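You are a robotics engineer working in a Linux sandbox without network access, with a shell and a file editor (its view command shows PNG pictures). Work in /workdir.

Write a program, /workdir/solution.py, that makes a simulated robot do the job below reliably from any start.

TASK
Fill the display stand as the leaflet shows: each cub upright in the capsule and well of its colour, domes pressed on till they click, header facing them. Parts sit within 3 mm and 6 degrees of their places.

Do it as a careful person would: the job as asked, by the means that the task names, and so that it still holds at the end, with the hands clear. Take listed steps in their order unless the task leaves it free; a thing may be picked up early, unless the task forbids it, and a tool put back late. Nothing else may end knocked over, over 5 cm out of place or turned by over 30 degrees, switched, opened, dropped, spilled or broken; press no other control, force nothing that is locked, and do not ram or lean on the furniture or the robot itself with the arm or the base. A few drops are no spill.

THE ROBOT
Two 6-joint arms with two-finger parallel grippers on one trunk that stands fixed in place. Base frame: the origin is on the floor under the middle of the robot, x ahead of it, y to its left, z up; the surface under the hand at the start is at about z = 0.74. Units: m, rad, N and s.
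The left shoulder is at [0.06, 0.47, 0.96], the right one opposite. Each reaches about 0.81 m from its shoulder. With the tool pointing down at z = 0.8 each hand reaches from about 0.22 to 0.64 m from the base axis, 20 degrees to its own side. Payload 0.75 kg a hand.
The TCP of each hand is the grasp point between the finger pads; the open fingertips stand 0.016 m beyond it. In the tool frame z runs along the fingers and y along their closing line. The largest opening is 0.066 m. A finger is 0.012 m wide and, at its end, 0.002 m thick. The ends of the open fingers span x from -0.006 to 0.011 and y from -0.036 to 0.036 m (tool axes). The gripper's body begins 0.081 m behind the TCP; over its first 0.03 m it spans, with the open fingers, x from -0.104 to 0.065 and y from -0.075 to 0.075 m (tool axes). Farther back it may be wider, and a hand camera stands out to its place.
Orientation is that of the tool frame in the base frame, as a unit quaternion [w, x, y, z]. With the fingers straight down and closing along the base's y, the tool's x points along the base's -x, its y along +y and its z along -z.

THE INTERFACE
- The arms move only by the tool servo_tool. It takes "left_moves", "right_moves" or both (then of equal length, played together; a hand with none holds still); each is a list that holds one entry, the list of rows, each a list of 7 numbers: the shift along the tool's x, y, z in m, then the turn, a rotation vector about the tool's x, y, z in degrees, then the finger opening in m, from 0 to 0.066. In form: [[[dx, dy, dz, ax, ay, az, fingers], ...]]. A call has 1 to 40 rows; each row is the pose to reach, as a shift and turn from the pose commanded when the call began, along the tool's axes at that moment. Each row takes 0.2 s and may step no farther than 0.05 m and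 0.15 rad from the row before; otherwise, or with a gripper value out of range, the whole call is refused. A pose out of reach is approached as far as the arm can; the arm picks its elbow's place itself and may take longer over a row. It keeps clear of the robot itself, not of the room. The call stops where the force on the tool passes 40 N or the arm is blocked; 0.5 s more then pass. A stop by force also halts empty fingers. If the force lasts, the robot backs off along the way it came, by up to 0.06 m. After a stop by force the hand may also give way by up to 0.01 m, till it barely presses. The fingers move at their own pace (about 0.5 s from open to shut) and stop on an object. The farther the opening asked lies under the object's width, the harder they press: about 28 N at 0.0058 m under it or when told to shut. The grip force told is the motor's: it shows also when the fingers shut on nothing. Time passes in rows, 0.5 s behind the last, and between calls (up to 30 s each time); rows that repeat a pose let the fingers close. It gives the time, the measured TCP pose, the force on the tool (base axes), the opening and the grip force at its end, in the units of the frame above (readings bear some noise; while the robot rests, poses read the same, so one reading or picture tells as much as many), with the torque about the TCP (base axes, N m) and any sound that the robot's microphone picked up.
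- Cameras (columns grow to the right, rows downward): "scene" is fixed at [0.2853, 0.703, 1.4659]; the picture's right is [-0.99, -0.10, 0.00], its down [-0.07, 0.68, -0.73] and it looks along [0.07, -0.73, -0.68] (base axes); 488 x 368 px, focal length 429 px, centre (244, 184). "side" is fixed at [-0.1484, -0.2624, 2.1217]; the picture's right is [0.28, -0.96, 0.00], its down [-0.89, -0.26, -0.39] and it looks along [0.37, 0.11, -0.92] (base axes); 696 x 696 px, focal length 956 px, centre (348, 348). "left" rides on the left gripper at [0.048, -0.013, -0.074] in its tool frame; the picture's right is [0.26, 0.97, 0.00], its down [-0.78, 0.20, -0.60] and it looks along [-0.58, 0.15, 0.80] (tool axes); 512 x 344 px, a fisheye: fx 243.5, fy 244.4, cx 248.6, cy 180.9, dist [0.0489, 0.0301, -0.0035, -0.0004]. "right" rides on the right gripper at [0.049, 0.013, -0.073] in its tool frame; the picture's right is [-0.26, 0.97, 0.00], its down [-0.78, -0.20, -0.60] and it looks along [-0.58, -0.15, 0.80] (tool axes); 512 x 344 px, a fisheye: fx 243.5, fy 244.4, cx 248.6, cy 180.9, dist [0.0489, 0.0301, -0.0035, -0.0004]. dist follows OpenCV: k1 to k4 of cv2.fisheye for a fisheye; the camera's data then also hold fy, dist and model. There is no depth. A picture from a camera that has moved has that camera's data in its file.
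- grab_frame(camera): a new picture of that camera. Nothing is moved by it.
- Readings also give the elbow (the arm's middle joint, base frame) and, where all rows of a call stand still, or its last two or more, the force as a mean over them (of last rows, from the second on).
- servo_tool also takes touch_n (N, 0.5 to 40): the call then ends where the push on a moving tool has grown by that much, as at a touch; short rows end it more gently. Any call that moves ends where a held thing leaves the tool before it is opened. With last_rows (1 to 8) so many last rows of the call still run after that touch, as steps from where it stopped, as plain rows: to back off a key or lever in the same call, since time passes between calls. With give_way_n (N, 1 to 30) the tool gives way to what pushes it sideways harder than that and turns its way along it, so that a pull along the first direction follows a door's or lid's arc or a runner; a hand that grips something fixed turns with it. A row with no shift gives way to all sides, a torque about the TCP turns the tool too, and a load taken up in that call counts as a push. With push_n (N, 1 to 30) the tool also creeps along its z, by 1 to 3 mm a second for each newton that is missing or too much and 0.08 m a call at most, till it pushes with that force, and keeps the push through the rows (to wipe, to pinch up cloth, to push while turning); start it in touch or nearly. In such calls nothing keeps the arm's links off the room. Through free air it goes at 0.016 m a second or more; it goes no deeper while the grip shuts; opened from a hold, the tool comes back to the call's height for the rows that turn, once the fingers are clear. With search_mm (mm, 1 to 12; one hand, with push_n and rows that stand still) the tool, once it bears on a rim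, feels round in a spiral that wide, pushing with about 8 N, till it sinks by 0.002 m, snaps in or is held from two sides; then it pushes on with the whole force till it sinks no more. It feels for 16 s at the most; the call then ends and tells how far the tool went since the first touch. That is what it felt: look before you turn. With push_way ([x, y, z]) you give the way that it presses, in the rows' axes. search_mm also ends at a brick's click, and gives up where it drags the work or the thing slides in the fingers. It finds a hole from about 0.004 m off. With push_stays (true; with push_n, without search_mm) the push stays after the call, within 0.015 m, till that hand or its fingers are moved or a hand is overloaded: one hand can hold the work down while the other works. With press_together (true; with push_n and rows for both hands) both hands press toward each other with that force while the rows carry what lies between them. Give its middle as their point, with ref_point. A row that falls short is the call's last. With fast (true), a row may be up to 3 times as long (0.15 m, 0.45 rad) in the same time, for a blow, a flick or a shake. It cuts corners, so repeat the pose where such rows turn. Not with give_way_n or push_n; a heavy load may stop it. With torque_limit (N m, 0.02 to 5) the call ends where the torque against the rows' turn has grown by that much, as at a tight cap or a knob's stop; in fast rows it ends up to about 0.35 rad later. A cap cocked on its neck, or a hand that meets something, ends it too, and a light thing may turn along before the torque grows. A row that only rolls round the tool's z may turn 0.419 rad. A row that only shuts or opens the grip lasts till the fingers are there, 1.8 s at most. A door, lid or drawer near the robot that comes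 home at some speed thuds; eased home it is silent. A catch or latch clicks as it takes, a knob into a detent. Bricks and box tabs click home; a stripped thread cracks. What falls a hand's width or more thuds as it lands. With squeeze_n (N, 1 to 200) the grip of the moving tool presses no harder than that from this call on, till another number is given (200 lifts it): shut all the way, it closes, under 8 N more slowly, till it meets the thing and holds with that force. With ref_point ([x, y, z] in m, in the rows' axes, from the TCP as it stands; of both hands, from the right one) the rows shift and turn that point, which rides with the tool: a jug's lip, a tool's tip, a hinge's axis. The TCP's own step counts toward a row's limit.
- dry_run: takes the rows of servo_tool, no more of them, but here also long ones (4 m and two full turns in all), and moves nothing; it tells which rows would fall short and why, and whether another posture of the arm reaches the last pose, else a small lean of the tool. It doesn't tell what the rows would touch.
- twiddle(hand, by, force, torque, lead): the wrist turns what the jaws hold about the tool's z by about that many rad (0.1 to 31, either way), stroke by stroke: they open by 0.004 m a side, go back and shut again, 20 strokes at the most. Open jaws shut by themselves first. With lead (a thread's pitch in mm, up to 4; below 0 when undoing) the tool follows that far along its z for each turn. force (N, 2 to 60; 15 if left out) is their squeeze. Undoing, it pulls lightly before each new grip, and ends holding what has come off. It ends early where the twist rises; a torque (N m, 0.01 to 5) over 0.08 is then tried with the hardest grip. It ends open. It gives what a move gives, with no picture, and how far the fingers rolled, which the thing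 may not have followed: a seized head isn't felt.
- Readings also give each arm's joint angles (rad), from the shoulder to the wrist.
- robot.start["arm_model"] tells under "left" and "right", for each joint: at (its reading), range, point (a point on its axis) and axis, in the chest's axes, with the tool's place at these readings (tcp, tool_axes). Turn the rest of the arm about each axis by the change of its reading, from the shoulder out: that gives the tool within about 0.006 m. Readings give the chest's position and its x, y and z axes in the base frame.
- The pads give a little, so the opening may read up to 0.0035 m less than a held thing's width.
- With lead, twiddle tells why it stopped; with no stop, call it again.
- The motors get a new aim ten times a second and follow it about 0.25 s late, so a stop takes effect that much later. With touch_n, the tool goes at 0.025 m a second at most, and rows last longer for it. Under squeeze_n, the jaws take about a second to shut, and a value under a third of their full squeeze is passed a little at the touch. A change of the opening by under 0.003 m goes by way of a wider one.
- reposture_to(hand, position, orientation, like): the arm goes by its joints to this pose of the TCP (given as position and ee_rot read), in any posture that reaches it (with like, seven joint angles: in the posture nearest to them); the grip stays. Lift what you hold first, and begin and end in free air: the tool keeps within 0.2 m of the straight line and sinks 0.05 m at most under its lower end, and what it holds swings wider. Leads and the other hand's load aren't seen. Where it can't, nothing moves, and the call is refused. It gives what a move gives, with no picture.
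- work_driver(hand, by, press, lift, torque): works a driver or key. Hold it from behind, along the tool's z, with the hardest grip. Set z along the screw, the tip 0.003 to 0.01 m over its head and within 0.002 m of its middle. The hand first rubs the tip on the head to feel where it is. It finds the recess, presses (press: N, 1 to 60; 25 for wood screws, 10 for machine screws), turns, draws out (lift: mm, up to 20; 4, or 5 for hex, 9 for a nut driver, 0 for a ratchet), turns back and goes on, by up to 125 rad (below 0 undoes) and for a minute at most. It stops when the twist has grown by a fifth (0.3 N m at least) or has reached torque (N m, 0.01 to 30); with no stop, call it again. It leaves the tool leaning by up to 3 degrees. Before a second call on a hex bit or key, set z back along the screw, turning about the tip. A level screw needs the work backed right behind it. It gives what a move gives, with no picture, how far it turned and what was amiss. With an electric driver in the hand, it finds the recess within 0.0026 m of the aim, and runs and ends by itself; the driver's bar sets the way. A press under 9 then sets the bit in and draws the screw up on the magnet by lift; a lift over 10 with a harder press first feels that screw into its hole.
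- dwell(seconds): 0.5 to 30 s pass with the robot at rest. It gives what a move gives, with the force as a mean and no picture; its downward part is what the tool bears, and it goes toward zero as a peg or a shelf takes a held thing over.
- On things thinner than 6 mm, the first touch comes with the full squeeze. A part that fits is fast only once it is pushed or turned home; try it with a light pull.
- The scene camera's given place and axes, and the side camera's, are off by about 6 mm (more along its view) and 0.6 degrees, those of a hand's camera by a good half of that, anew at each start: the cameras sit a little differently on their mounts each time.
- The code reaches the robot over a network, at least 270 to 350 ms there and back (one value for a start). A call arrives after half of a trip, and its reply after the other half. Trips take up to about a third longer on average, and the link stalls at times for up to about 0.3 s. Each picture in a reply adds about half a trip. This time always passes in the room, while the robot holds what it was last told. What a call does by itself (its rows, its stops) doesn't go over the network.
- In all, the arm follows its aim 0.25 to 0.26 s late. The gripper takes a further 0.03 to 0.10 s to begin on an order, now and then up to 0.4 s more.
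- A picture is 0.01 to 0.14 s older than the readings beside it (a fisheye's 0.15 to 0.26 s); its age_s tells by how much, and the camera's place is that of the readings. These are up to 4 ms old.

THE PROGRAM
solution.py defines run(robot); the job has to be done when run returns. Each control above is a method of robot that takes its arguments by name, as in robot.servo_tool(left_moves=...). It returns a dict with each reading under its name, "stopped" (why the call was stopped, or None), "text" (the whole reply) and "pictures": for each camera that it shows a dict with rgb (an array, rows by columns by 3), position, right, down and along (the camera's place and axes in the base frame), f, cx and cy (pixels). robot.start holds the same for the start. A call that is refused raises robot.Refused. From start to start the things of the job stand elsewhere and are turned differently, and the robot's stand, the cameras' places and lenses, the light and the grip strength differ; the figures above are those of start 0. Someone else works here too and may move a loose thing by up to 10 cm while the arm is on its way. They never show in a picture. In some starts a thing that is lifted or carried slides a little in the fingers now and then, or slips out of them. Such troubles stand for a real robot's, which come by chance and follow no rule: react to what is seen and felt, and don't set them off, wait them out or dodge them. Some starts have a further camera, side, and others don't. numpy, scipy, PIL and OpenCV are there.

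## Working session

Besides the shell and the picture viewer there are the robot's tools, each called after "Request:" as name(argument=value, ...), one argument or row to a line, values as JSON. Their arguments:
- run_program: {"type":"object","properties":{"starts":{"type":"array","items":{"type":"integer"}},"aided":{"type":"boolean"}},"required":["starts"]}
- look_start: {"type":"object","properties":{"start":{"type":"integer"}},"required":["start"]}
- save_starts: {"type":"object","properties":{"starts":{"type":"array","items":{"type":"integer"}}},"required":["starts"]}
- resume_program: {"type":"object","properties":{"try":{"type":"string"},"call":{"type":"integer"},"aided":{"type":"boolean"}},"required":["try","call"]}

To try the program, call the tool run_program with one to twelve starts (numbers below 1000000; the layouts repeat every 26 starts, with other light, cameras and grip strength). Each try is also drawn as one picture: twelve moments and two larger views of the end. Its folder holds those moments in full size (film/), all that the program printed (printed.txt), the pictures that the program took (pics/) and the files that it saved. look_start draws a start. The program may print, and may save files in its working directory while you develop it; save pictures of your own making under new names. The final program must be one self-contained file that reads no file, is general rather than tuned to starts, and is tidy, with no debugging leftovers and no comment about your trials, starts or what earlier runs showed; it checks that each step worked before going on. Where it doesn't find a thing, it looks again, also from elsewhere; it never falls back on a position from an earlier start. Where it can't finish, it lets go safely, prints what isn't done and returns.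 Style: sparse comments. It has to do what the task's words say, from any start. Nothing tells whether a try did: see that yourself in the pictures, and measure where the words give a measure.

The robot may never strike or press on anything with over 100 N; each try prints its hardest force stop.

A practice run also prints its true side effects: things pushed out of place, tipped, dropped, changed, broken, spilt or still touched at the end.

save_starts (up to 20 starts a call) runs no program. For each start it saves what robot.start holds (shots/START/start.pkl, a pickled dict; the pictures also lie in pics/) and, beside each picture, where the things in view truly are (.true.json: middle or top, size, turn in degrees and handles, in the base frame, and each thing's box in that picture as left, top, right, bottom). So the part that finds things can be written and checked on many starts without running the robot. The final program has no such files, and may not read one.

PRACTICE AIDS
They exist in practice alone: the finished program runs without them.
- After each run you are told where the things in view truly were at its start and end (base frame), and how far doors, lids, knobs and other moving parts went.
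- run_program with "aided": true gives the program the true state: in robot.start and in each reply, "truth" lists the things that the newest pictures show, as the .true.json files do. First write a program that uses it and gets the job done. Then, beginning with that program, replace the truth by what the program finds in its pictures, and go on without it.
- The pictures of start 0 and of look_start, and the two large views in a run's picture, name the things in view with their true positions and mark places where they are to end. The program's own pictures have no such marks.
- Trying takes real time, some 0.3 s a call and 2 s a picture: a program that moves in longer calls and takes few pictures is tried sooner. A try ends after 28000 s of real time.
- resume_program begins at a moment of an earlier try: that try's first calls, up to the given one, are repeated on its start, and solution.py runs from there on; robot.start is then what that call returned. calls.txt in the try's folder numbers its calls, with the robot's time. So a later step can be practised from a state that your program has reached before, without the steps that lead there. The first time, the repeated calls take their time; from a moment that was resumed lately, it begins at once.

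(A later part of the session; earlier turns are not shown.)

Request:
run_program(
  starts=[114,115,116,117,118,119,120,121,122,123],
)

```text
start 114: the program ran to its end; ended at 1108 s after 479 calls; force stops 0; side effects: none; picture: runs/044_start114/film.png
truly, at the start (base frame, m): display stand middle [0.457, 0.126, 0.759], turned -86.0 degrees; well insert middle [0.31, 0.071, 0.747], turned 58.0 degrees; header card middle [0.536, 0.387, 0.801], turned -91.0 degrees; pink capsule cup middle [0.462, -0.336, 0.751], turned 95.0 degrees; pink cub middle [0.469, 0.486, 0.758], turned 3.0 degrees; blue capsule cup middle [0.651, -0.294, 0.751], turned 85.0 degrees; blue cub middle [0.679, 0.33, 0.758], turned -57.0 degrees; yellow capsule cup middle [0.259, -0.259, 0.751], turned 179.0 degrees; yellow cub middle [0.577, 0.075, 0.758], turned 167.0 degrees; capsule dome middle [0.286, -0.085, 0.755], turned 57.0 degrees; capsule dome middle [0.366, -0.249, 0.759], turned -18.0 degrees; capsule dome middle [0.573, -0.06, 0.755], turned 21.0 degrees; cub tray middle [0.42, 0.35, 0.748], turned -90.0 degrees; card holder middle [0.535, 0.387, 0.752], turned -91.0 degrees; capsule tray middle [0.44, -0.2, 0.748], turned -90.0 degrees; leaflet middle [0.761, 0.065, 0.873], turned -90.0 degrees
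truly, at the end (base frame, m): display stand middle [0.458, 0.127, 0.759], turned -86.0 degrees; well insert middle [0.447, 0.127, 0.755], turned -86.0 degrees; header card middle [0.493, 0.129, 0.803], turned -86.0 degrees; pink capsule cup middle [0.443, 0.194, 0.765], turned 73.0 degrees; pink cub middle [0.442, 0.194, 0.776], turned -86.0 degrees; blue capsule cup middle [0.447, 0.127, 0.765], turned 66.0 degrees; blue cub middle [0.446, 0.126, 0.776], turned -87.0 degrees; yellow capsule cup middle [0.451, 0.059, 0.765], turned 26.0 degrees; yellow cub middle [0.45, 0.059, 0.776], turned -86.0 degrees; capsule dome middle [0.451, 0.059, 0.787], turned 71.0 degrees; capsule dome middle [0.443, 0.194, 0.787], turned 19.0 degrees; capsule dome middle [0.447, 0.127, 0.787], turned 27.0 degrees; cub tray middle [0.42, 0.35, 0.748], turned -90.0 degrees; road wheel middle [0.405, 0.749, 0.751], turned -90.0 degrees; card holder middle [0.535, 0.387, 0.752], turned -91.0 degrees; drive gear middle [0.472, 0.745, 0.757], turned 30.0 degrees
done

start 115: the program ran to its end; ended at 981 s after 421 calls; force stops 0; side effects: none; picture: runs/044_start115/film.png
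truly, at the start (base frame, m): display stand middle [0.45, 0.009, 0.759], turned 46.0 degrees; well insert middle [0.263, -0.013, 0.747], turned -89.0 degrees; header card middle [0.522, 0.243, 0.801], turned -90.0 degrees; pink capsule cup middle [0.231, -0.175, 0.751], turned 0.0 degrees; pink cub middle [0.252, 0.282, 0.758], turned -159.0 degrees; blue capsule cup middle [0.493, -0.36, 0.755], turned -137.0 degrees; blue cub middle [0.235, 0.145, 0.758], turned 1.0 degrees; yellow capsule cup middle [0.316, -0.267, 0.755], turned -51.0 degrees; yellow cub middle [0.28, 0.184, 0.758], turned -65.0 degrees; capsule dome middle [0.366, -0.153, 0.755], turned -58.0 degrees; capsule dome middle [0.227, -0.29, 0.755], turned -20.0 degrees; capsule dome middle [0.487, -0.144, 0.755], turned -96.0 degrees; cub tray middle [0.37, 0.25, 0.748], turned -90.0 degrees; card holder middle [0.52, 0.243, 0.752], turned -90.0 degrees; capsule tray middle [0.403, -0.329, 0.748], turned -86.0 degrees; leaflet middle [0.676, -0.083, 0.873], turned -89.0 degrees
truly, at the end (base frame, m): display stand middle [0.451, 0.01, 0.759], turned 46.0 degrees; well insert middle [0.459, 0.003, 0.755], turned 46.0 degrees; header card middle [0.424, 0.036, 0.803], turned 46.0 degrees; pink capsule cup middle [0.412, -0.046, 0.765], turned -61.0 degrees; pink cub middle [0.412, -0.046, 0.776], turned 46.0 degrees; blue capsule cup middle [0.459, 0.003, 0.765], turned 126.0 degrees; blue cub middle [0.461, 0.003, 0.776], turned 46.0 degrees; yellow capsule cup middle [0.507, 0.052, 0.765], turned -104.0 degrees; yellow cub middle [0.507, 0.051, 0.776], turned 47.0 degrees; capsule dome middle [0.459, 0.003, 0.787], turned -162.0 degrees; capsule dome middle [0.412, -0.046, 0.787], turned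 177.0 degrees; capsule dome middle [0.507, 0.052, 0.787], turned -141.0 degrees; capsule tray middle [0.403, -0.329, 0.748], turned -86.0 degrees; cub tray middle [0.37, 0.25, 0.748], turned -90.0 degrees
done

start 116: the program ran to its end; ended at 956 s after 428 calls; force stops 0; side effects: none; picture: runs/044_start116/film.png
truly, at the start (base frame, m): display stand middle [0.424, -0.062, 0.759], turned -107.0 degrees; well insert middle [0.288, -0.09, 0.747], turned 97.0 degrees; header card middle [0.561, 0.216, 0.801], turned -102.0 degrees; pink capsule cup middle [0.486, -0.272, 0.755], turned 101.0 degrees; pink cub middle [0.286, 0.102, 0.758], turned -9.0 degrees; blue capsule cup middle [0.483, -0.355, 0.755], turned -130.0 degrees; blue cub middle [0.405, 0.223, 0.762], turned 75.0 degrees; yellow capsule cup middle [0.527, -0.491, 0.751], turned 160.0 degrees; yellow cub middle [0.59, 0.051, 0.758], turned 29.0 degrees; capsule dome middle [0.335, -0.274, 0.759], turned 35.0 degrees; capsule dome middle [0.59, -0.1, 0.755], turned -68.0 degrees; capsule dome middle [0.669, -0.422, 0.755], turned 140.0 degrees; cub tray middle [0.42, 0.201, 0.748], turned -106.0 degrees; capsule tray middle [0.41, -0.337, 0.748], turned -94.0 degrees; card holder middle [0.56, 0.216, 0.752], turned -102.0 degrees; leaflet middle [0.765, -0.028, 0.873], turned -87.0 degrees
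truly, at the end (base frame, m): display stand middle [0.425, -0.063, 0.759], turned -107.0 degrees; well insert middle [0.413, -0.059, 0.755], turned -107.0 degrees; header card middle [0.459, -0.073, 0.803], turned -107.0 degrees; pink capsule cup middle [0.433, 0.006, 0.765], turned 27.0 degrees; pink cub middle [0.432, 0.008, 0.776], turned -107.0 degrees; blue capsule cup middle [0.413, -0.059, 0.765], turned 149.0 degrees; blue cub middle [0.413, -0.058, 0.776], turned -107.0 degrees; yellow capsule cup middle [0.394, -0.124, 0.765], turned -18.0 degrees; yellow cub middle [0.393, -0.123, 0.776], turned -108.0 degrees; capsule dome middle [0.433, 0.006, 0.787], turned -10.0 degrees; capsule dome middle [0.413, -0.059, 0.787], turned -11.0 degrees; capsule dome middle [0.394, -0.124, 0.787], turned -87.0 degrees; capsule tray middle [0.41, -0.337, 0.748], turned -94.0 degrees; cub tray middle [0.42, 0.201, 0.748], turned -106.0 degrees
done

start 117: the program ran to its end; ended at 1015 s after 434 calls; force stops 0; side effects: none; picture: runs/044_start117/film.png
truly, at the start (base frame, m): display stand middle [0.487, -0.016, 0.759], turned 176.0 degrees; well insert middle [0.308, -0.029, 0.747], turned 82.0 degrees; header card middle [0.588, 0.235, 0.801], turned -77.0 degrees; pink capsule cup middle [0.574, -0.229, 0.751], turned 35.0 degrees; pink cub middle [0.29, 0.318, 0.758], turned -136.0 degrees; blue capsule cup middle [0.48, -0.196, 0.751], turned -166.0 degrees; blue cub middle [0.309, 0.241, 0.758], turned -37.0 degrees; yellow capsule cup middle [0.362, -0.372, 0.755], turned -76.0 degrees; yellow cub middle [0.497, 0.127, 0.758], turned 179.0 degrees; capsule dome middle [0.26, -0.373, 0.755], turned 106.0 degrees; capsule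 dome middle [0.337, -0.482, 0.755], turned 176.0 degrees; capsule dome middle [0.516, -0.354, 0.759], turned 22.0 degrees; capsule tray middle [0.44, -0.35, 0.748], turned -90.0 degrees; leaflet middle [0.767, -0.172, 0.873], turned -93.0 degrees; cub tray middle [0.42, 0.2, 0.748], turned -90.0 degrees
truly, at the end (base frame, m): display stand middle [0.488, -0.016, 0.759], turned 176.0 degrees; well insert middle [0.49, -0.004, 0.755], turned 176.0 degrees; header card middle [0.486, -0.051, 0.803], turned 176.0 degrees; pink capsule cup middle [0.558, -0.009, 0.765], turned -9.0 degrees; pink cub middle [0.557, -0.008, 0.776], turned 174.0 degrees; blue capsule cup middle [0.49, -0.004, 0.765], turned 131.0 degrees; blue cub middle [0.49, -0.004, 0.776], turned 175.0 degrees; yellow capsule cup middle [0.422, 0.001, 0.765], turned 119.0 degrees; yellow cub middle [0.423, 0.002, 0.776], turned 175.0 degrees; capsule dome middle [0.422, 0.001, 0.787], turned -49.0 degrees; capsule dome middle [0.558, -0.009, 0.787], turned 112.0 degrees; capsule dome middle [0.49, -0.004, 0.787], turned 88.0 degrees; road wheel middle [0.405, 0.599, 0.751], turned -90.0 degrees; collar middle [0.404, 0.658, 0.75], turned -90.0 degrees; drive gear middle [0.472, 0.595, 0.757], turned 30.0 degrees; gear tray middle [0.44, 0.655, 0.748], turned -90.0 degrees
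done

start 118: the program ran to its end; ended at 1098 s after 480 calls; force stops 0; side effects: none; picture: runs/044_start118/film.png
truly, at the start (base frame, m): display stand middle [0.498, -0.037, 0.759], turned 92.0 degrees; well insert middle [0.261, 0.026, 0.747], turned -97.0 degrees; header card middle [0.533, 0.302, 0.801], turned -91.0 degrees; pink capsule cup middle [0.494, -0.326, 0.755], turned -51.0 degrees; pink cub middle [0.407, 0.03, 0.758], turned -141.0 degrees; blue capsule cup middle [0.619, -0.327, 0.751], turned -116.0 degrees; blue cub middle [0.673, 0.229, 0.758], turned -168.0 degrees; yellow capsule cup middle [0.378, -0.259, 0.755], turned -180.0 degrees; yellow cub middle [0.499, 0.142, 0.758], turned -139.0 degrees; capsule dome middle [0.396, -0.44, 0.755], turned 122.0 degrees; capsule dome middle [0.305, -0.346, 0.759], turned -1.0 degrees; capsule dome middle [0.29, -0.133, 0.755], turned 74.0 degrees; capsule tray middle [0.39, -0.3, 0.748], turned -90.0 degrees; cub tray middle [0.37, 0.25, 0.748], turned -90.0 degrees; leaflet middle [0.669, -0.064, 0.873], turned -89.0 degrees; card holder middle [0.531, 0.302, 0.752], turned -91.0 degrees
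truly, at the end (base frame, m): display stand middle [0.5, -0.034, 0.759], turned 92.0 degrees; well insert middle [0.511, -0.033, 0.755], turned 92.0 degrees; header card middle [0.464, -0.035, 0.803], turned 92.0 degrees; pink capsule cup middle [0.514, -0.101, 0.765], turned 160.0 degrees; pink cub middle [0.516, -0.101, 0.776], turned 94.0 degrees; blue capsule cup middle [0.511, -0.033, 0.765], turned -117.0 degrees; blue cub middle [0.512, -0.033, 0.776], turned 94.0 degrees; yellow capsule cup middle [0.509, 0.035, 0.765], turned 124.0 degrees; yellow cub middle [0.509, 0.034, 0.776], turned 92.0 degrees; capsule dome middle [0.509, 0.035, 0.787], turned 94.0 degrees; capsule dome middle [0.514, -0.101, 0.787], turned -162.0 degrees; capsule dome middle [0.511, -0.033, 0.787], turned -135.0 degrees; capsule tray middle [0.39, -0.3, 0.748], turned -90.0 degrees; cub tray middle [0.37, 0.25, 0.748], turned -90.0 degrees; card holder middle [0.531, 0.302, 0.752], turned -91.0 degrees
done

start 119: the program ran to its end; ended at 872 s after 400 calls; force stops 0; side effects: none; picture: runs/044_start119/film.png
truly, at the start (base frame, m): display stand middle [0.406, 0.041, 0.759], turned -89.0 degrees; well insert middle [0.259, 0.063, 0.747], turned 118.0 degrees; header card middle [0.575, 0.321, 0.801], turned -103.0 degrees; pink capsule cup middle [0.311, -0.197, 0.755], turned 129.0 degrees; pink cub middle [0.441, 0.457, 0.758], turned -90.0 degrees; blue capsule cup middle [0.455, -0.273, 0.755], turned 92.0 degrees; blue cub middle [0.573, 0.036, 0.758], turned -129.0 degrees; yellow capsule cup middle [0.211, -0.224, 0.751], turned 96.0 degrees; yellow cub middle [0.474, 0.187, 0.758], turned 15.0 degrees; capsule dome middle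 [0.521, -0.096, 0.755], turned 26.0 degrees; capsule dome middle [0.384, -0.306, 0.759], turned 13.0 degrees; capsule dome middle [0.337, -0.381, 0.755], turned 75.0 degrees; capsule tray middle [0.39, -0.25, 0.748], turned -90.0 degrees; cub tray middle [0.37, 0.3, 0.748], turned -90.0 degrees; card holder middle [0.573, 0.321, 0.752], turned -103.0 degrees; leaflet middle [0.721, 0.019, 0.873], turned -88.0 degrees
truly, at the end (base frame, m): display stand middle [0.406, 0.041, 0.759], turned -89.0 degrees; well insert middle [0.395, 0.041, 0.755], turned -89.0 degrees; header card middle [0.441, 0.042, 0.803], turned -89.0 degrees; pink capsule cup middle [0.394, 0.109, 0.765], turned 71.0 degrees; pink cub middle [0.394, 0.109, 0.776], turned -88.0 degrees; blue capsule cup middle [0.395, 0.041, 0.765], turned 33.0 degrees; blue cub middle [0.395, 0.041, 0.776], turned -90.0 degrees; yellow capsule cup middle [0.396, -0.027, 0.765], turned 28.0 degrees; yellow cub middle [0.395, -0.027, 0.776], turned -88.0 degrees; capsule dome middle [0.395, 0.041, 0.787], turned 46.0 degrees; capsule dome middle [0.394, 0.109, 0.787], turned -175.0 degrees; capsule dome middle [0.396, -0.027, 0.787], turned -95.0 degrees; road wheel middle [0.355, 0.699, 0.751], turned -90.0 degrees; cub tray middle [0.37, 0.3, 0.748], turned -90.0 degrees; drive gear middle [0.422, 0.695, 0.757], turned 30.0 degrees; capsule tray middle [0.39, -0.25, 0.748], turned -90.0 degrees
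done

start 120: the program ran to its end; ended at 730 s after 290 calls; force stops 0; side effects: none; picture: runs/044_start120/film.png
truly, at the start (base frame, m): display stand middle [0.415, -0.003, 0.759], turned -170.0 degrees; well insert middle [0.24, -0.025, 0.747], turned 95.0 degrees; header card middle [0.504, 0.206, 0.801], turned -74.0 degrees; pink capsule cup middle [0.441, -0.163, 0.751], turned 33.0 degrees; pink cub middle [0.343, 0.196, 0.762], turned -157.0 degrees; blue capsule cup middle [0.318, -0.485, 0.751], turned -128.0 degrees; blue cub middle [0.594, 0.171, 0.758], turned 172.0 degrees; yellow capsule cup middle [0.322, -0.189, 0.751], turned 99.0 degrees; yellow cub middle [0.41, 0.091, 0.758], turned 77.0 degrees; capsule dome middle [0.221, -0.307, 0.755], turned 113.0 degrees; capsule dome middle [0.304, -0.401, 0.759], turned -70.0 degrees; capsule dome middle [0.414, -0.482, 0.755], turned -166.0 degrees; cub tray middle [0.361, 0.195, 0.748], turned -88.0 degrees; card holder middle [0.502, 0.205, 0.752], turned -74.0 degrees; capsule tray middle [0.39, -0.35, 0.748], turned -90.0 degrees; leaflet middle [0.701, -0.163, 0.873], turned -92.0 degrees
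truly, at the end (base frame, m): display stand middle [0.418, -0.005, 0.759], turned -170.0 degrees; well insert middle [0.416, 0.006, 0.755], turned -170.0 degrees; header card middle [0.504, 0.206, 0.801], turned -74.0 degrees; pink capsule cup middle [0.483, 0.018, 0.765], turned -52.0 degrees; pink cub middle [0.483, 0.019, 0.776], turned -169.0 degrees; blue capsule cup middle [0.416, 0.006, 0.765], turned 159.0 degrees; blue cub middle [0.265, -0.022, 0.75], turned 43.0 degrees; yellow capsule cup middle [0.349, -0.006, 0.765], turned -110.0 degrees; yellow cub middle [0.41, 0.091, 0.758], turned 77.0 degrees; capsule dome middle [0.221, -0.307, 0.755], turned 113.0 degrees; capsule dome middle [0.304, -0.401, 0.759], turned -70.0 degrees; capsule dome middle [0.414, -0.482, 0.755], turned -166.0 degrees; capsule tray middle [0.39, -0.35, 0.748], turned -90.0 degrees; cub tray middle [0.361, 0.195, 0.748], turned -88.0 degrees
the blue cub would not go into its seat
no hand can get at the blue cub
no hand can get at the blue cub
no hand can get at the blue cub
no hand can get at the blue cub
no hand can get at the blue cub
no hand can get at the blue cub
no hand can get at the blue cub
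no hand can get at the blue cub
no hand can get at the blue cub
no hand can get at the blue cub
the blue cub could not be put in place
not done: blue cub, yellow cub, pink dome, blue dome, yellow dome, card

start 121: the program ran to its end; ended at 1342 s after 557 calls; force stops 0; side effects: none; picture: runs/044_start121/film.png
truly, at the start (base frame, m): display stand middle [0.499, -0.078, 0.759], turned 102.0 degrees; well insert middle [0.358, -0.114, 0.747], turned 107.0 degrees; header card middle [0.663, 0.146, 0.801], turned -92.0 degrees; pink capsule cup middle [0.331, -0.413, 0.751], turned -24.0 degrees; pink cub middle [0.734, 0.187, 0.758], turned -180.0 degrees; blue capsule cup middle [0.532, -0.241, 0.751], turned -173.0 degrees; blue cub middle [0.476, 0.282, 0.758], turned -2.0 degrees; yellow capsule cup middle [0.525, -0.428, 0.755], turned 87.0 degrees; yellow cub middle [0.575, 0.069, 0.758], turned -13.0 degrees; capsule dome middle [0.619, -0.249, 0.755], turned -118.0 degrees; capsule dome middle [0.393, -0.536, 0.755], turned 156.0 degrees; capsule dome middle [0.456, -0.438, 0.759], turned -5.0 degrees; capsule tray middle [0.49, -0.4, 0.748], turned -90.0 degrees; cub tray middle [0.47, 0.15, 0.748], turned -90.0 degrees
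truly, at the end (base frame, m): display stand middle [0.501, -0.078, 0.759], turned 101.0 degrees; well insert middle [0.512, -0.076, 0.755], turned 101.0 degrees; header card middle [0.466, -0.086, 0.803], turned 101.0 degrees; pink capsule cup middle [0.525, -0.142, 0.765], turned 158.0 degrees; pink cub middle [0.525, -0.142, 0.776], turned 102.0 degrees; blue capsule cup middle [0.512, -0.076, 0.765], turned -173.0 degrees; blue cub middle [0.512, -0.076, 0.776], turned 103.0 degrees; yellow capsule cup middle [0.499, -0.009, 0.765], turned -64.0 degrees; yellow cub middle [0.5, -0.009, 0.776], turned 100.0 degrees; capsule dome middle [0.499, -0.009, 0.787], turned -80.0 degrees; capsule dome middle [0.512, -0.076, 0.787], turned 125.0 degrees; capsule dome middle [0.525, -0.142, 0.787], turned 166.0 degrees; road wheel middle [0.455, 0.549, 0.751], turned -90.0 degrees; collar middle [0.454, 0.608, 0.75], turned -90.0 degrees; capsule tray middle [0.49, -0.4, 0.748], turned -90.0 degrees; gear tray middle [0.49, 0.605, 0.748], turned -90.0 degrees
the yellow cub does not sit right
done

start 122: the program ran to its end; ended at 1012 s after 450 calls; force stops 0; side effects: none; picture: runs/044_start122/film.png
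truly, at the start (base frame, m): display stand middle [0.403, -0.051, 0.759], turned -86.0 degrees; well insert middle [0.247, -0.054, 0.747], turned -91.0 degrees; header card middle [0.532, 0.204, 0.801], turned -79.0 degrees; pink capsule cup middle [0.375, -0.408, 0.755], turned -67.0 degrees; pink cub middle [0.476, 0.336, 0.758], turned 41.0 degrees; blue capsule cup middle [0.3, -0.21, 0.751], turned -110.0 degrees; blue cub middle [0.225, 0.114, 0.758], turned -88.0 degrees; yellow capsule cup middle [0.452, -0.309, 0.755], turned -144.0 degrees; yellow cub middle [0.338, 0.218, 0.762], turned 93.0 degrees; capsule dome middle [0.423, -0.487, 0.755], turned -171.0 degrees; capsule dome middle [0.217, -0.263, 0.755], turned -85.0 degrees; capsule dome middle [0.518, -0.182, 0.755], turned -50.0 degrees; capsule tray middle [0.39, -0.35, 0.748], turned -90.0 degrees; cub tray middle [0.371, 0.221, 0.748], turned -94.0 degrees; card holder middle [0.53, 0.204, 0.752], turned -79.0 degrees; leaflet middle [0.685, -0.127, 0.873], turned -91.0 degrees
truly, at the end (base frame, m): display stand middle [0.406, -0.052, 0.759], turned -86.0 degrees; well insert middle [0.395, -0.052, 0.755], turned -86.0 degrees; header card middle [0.442, -0.049, 0.803], turned -86.0 degrees; pink capsule cup middle [0.391, 0.016, 0.765], turned 45.0 degrees; pink cub middle [0.39, 0.016, 0.776], turned -86.0 degrees; blue capsule cup middle [0.395, -0.052, 0.765], turned 63.0 degrees; blue cub middle [0.394, -0.052, 0.776], turned -86.0 degrees; yellow capsule cup middle [0.399, -0.12, 0.765], turned 47.0 degrees; yellow cub middle [0.398, -0.119, 0.776], turned -86.0 degrees; capsule dome middle [0.391, 0.016, 0.787], turned 179.0 degrees; capsule dome middle [0.395, -0.052, 0.787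], turned 178.0 degrees; capsule dome middle [0.399, -0.12, 0.787], turned 72.0 degrees; gear tray middle [0.39, 0.655, 0.748], turned -90.0 degrees; capsule tray middle [0.39, -0.35, 0.748], turned -90.0 degrees; cub tray middle [0.371, 0.221, 0.748], turned -94.0 degrees
done

start 123: the program ran to its end; ended at 174 s after 61 calls; force stops 0; side effects: none; picture: runs/044_start123/film.png
truly, at the start (base frame, m): display stand middle [0.445, 0.037, 0.759], turned -94.0 degrees; well insert middle [0.305, 0.053, 0.747], turned 103.0 degrees; header card middle [0.54, 0.305, 0.801], turned -105.0 degrees; pink capsule cup middle [0.512, -0.192, 0.755], turned 93.0 degrees; pink cub middle [0.6, 0.022, 0.758], turned 28.0 degrees; blue capsule cup middle [0.259, -0.105, 0.751], turned -88.0 degrees; blue cub middle [0.618, 0.201, 0.758], turned -178.0 degrees; yellow capsule cup middle [0.412, -0.233, 0.755], turned 66.0 degrees; yellow cub middle [0.313, 0.189, 0.758], turned 24.0 degrees; capsule dome middle [0.592, -0.095, 0.755], turned -62.0 degrees; capsule dome middle [0.597, -0.358, 0.755], turned -112.0 degrees; capsule dome middle [0.496, -0.385, 0.755], turned -106.0 degrees; capsule tray middle [0.44, -0.25, 0.748], turned -90.0 degrees; cub tray middle [0.42, 0.3, 0.748], turned -90.0 degrees; card holder middle [0.539, 0.305, 0.752], turned -105.0 degrees
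truly, at the end (base frame, m): display stand middle [0.445, 0.037, 0.759], turned -94.0 degrees; well insert middle [0.388, 0.028, 0.758], turned -120.0 degrees; header card middle [0.54, 0.305, 0.801], turned -105.0 degrees; pink capsule cup middle [0.512, -0.192, 0.755], turned 93.0 degrees; pink cub middle [0.6, 0.022, 0.758], turned 28.0 degrees; blue capsule cup middle [0.259, -0.105, 0.751], turned -88.0 degrees; blue cub middle [0.618, 0.201, 0.758], turned -178.0 degrees; yellow capsule cup middle [0.412, -0.233, 0.755], turned 66.0 degrees; yellow cub middle [0.313, 0.189, 0.758], turned 24.0 degrees; capsule dome middle [0.592, -0.095, 0.755], turned -62.0 degrees; capsule dome middle [0.597, -0.358, 0.755], turned -112.0 degrees; capsule dome middle [0.496, -0.385, 0.755], turned -106.0 degrees; road wheel middle [0.405, 0.699, 0.751], turned -90.0 degrees; cub tray middle [0.42, 0.3, 0.748], turned -90.0 degrees; drive gear middle [0.472, 0.695, 0.757], turned 30.0 degrees; capsule tray middle [0.44, -0.25, 0.748], turned -90.0 degrees
the insert is not in the left hand
no hand can get at the insert
no hand can get at the insert
no hand can get at the insert
no hand can get at the insert
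no hand can get at the insert
no hand can get at the insert
no hand can get at the insert
no hand can get at the insert
no hand can get at the insert
no hand can get at the insert
no hand can get at the insert
the insert could not be put in place
not done: insert, pink cup, blue cup, yellow cup, pink cub, blue cub, yellow cub, pink dome, blue dome, yellow dome, card
```

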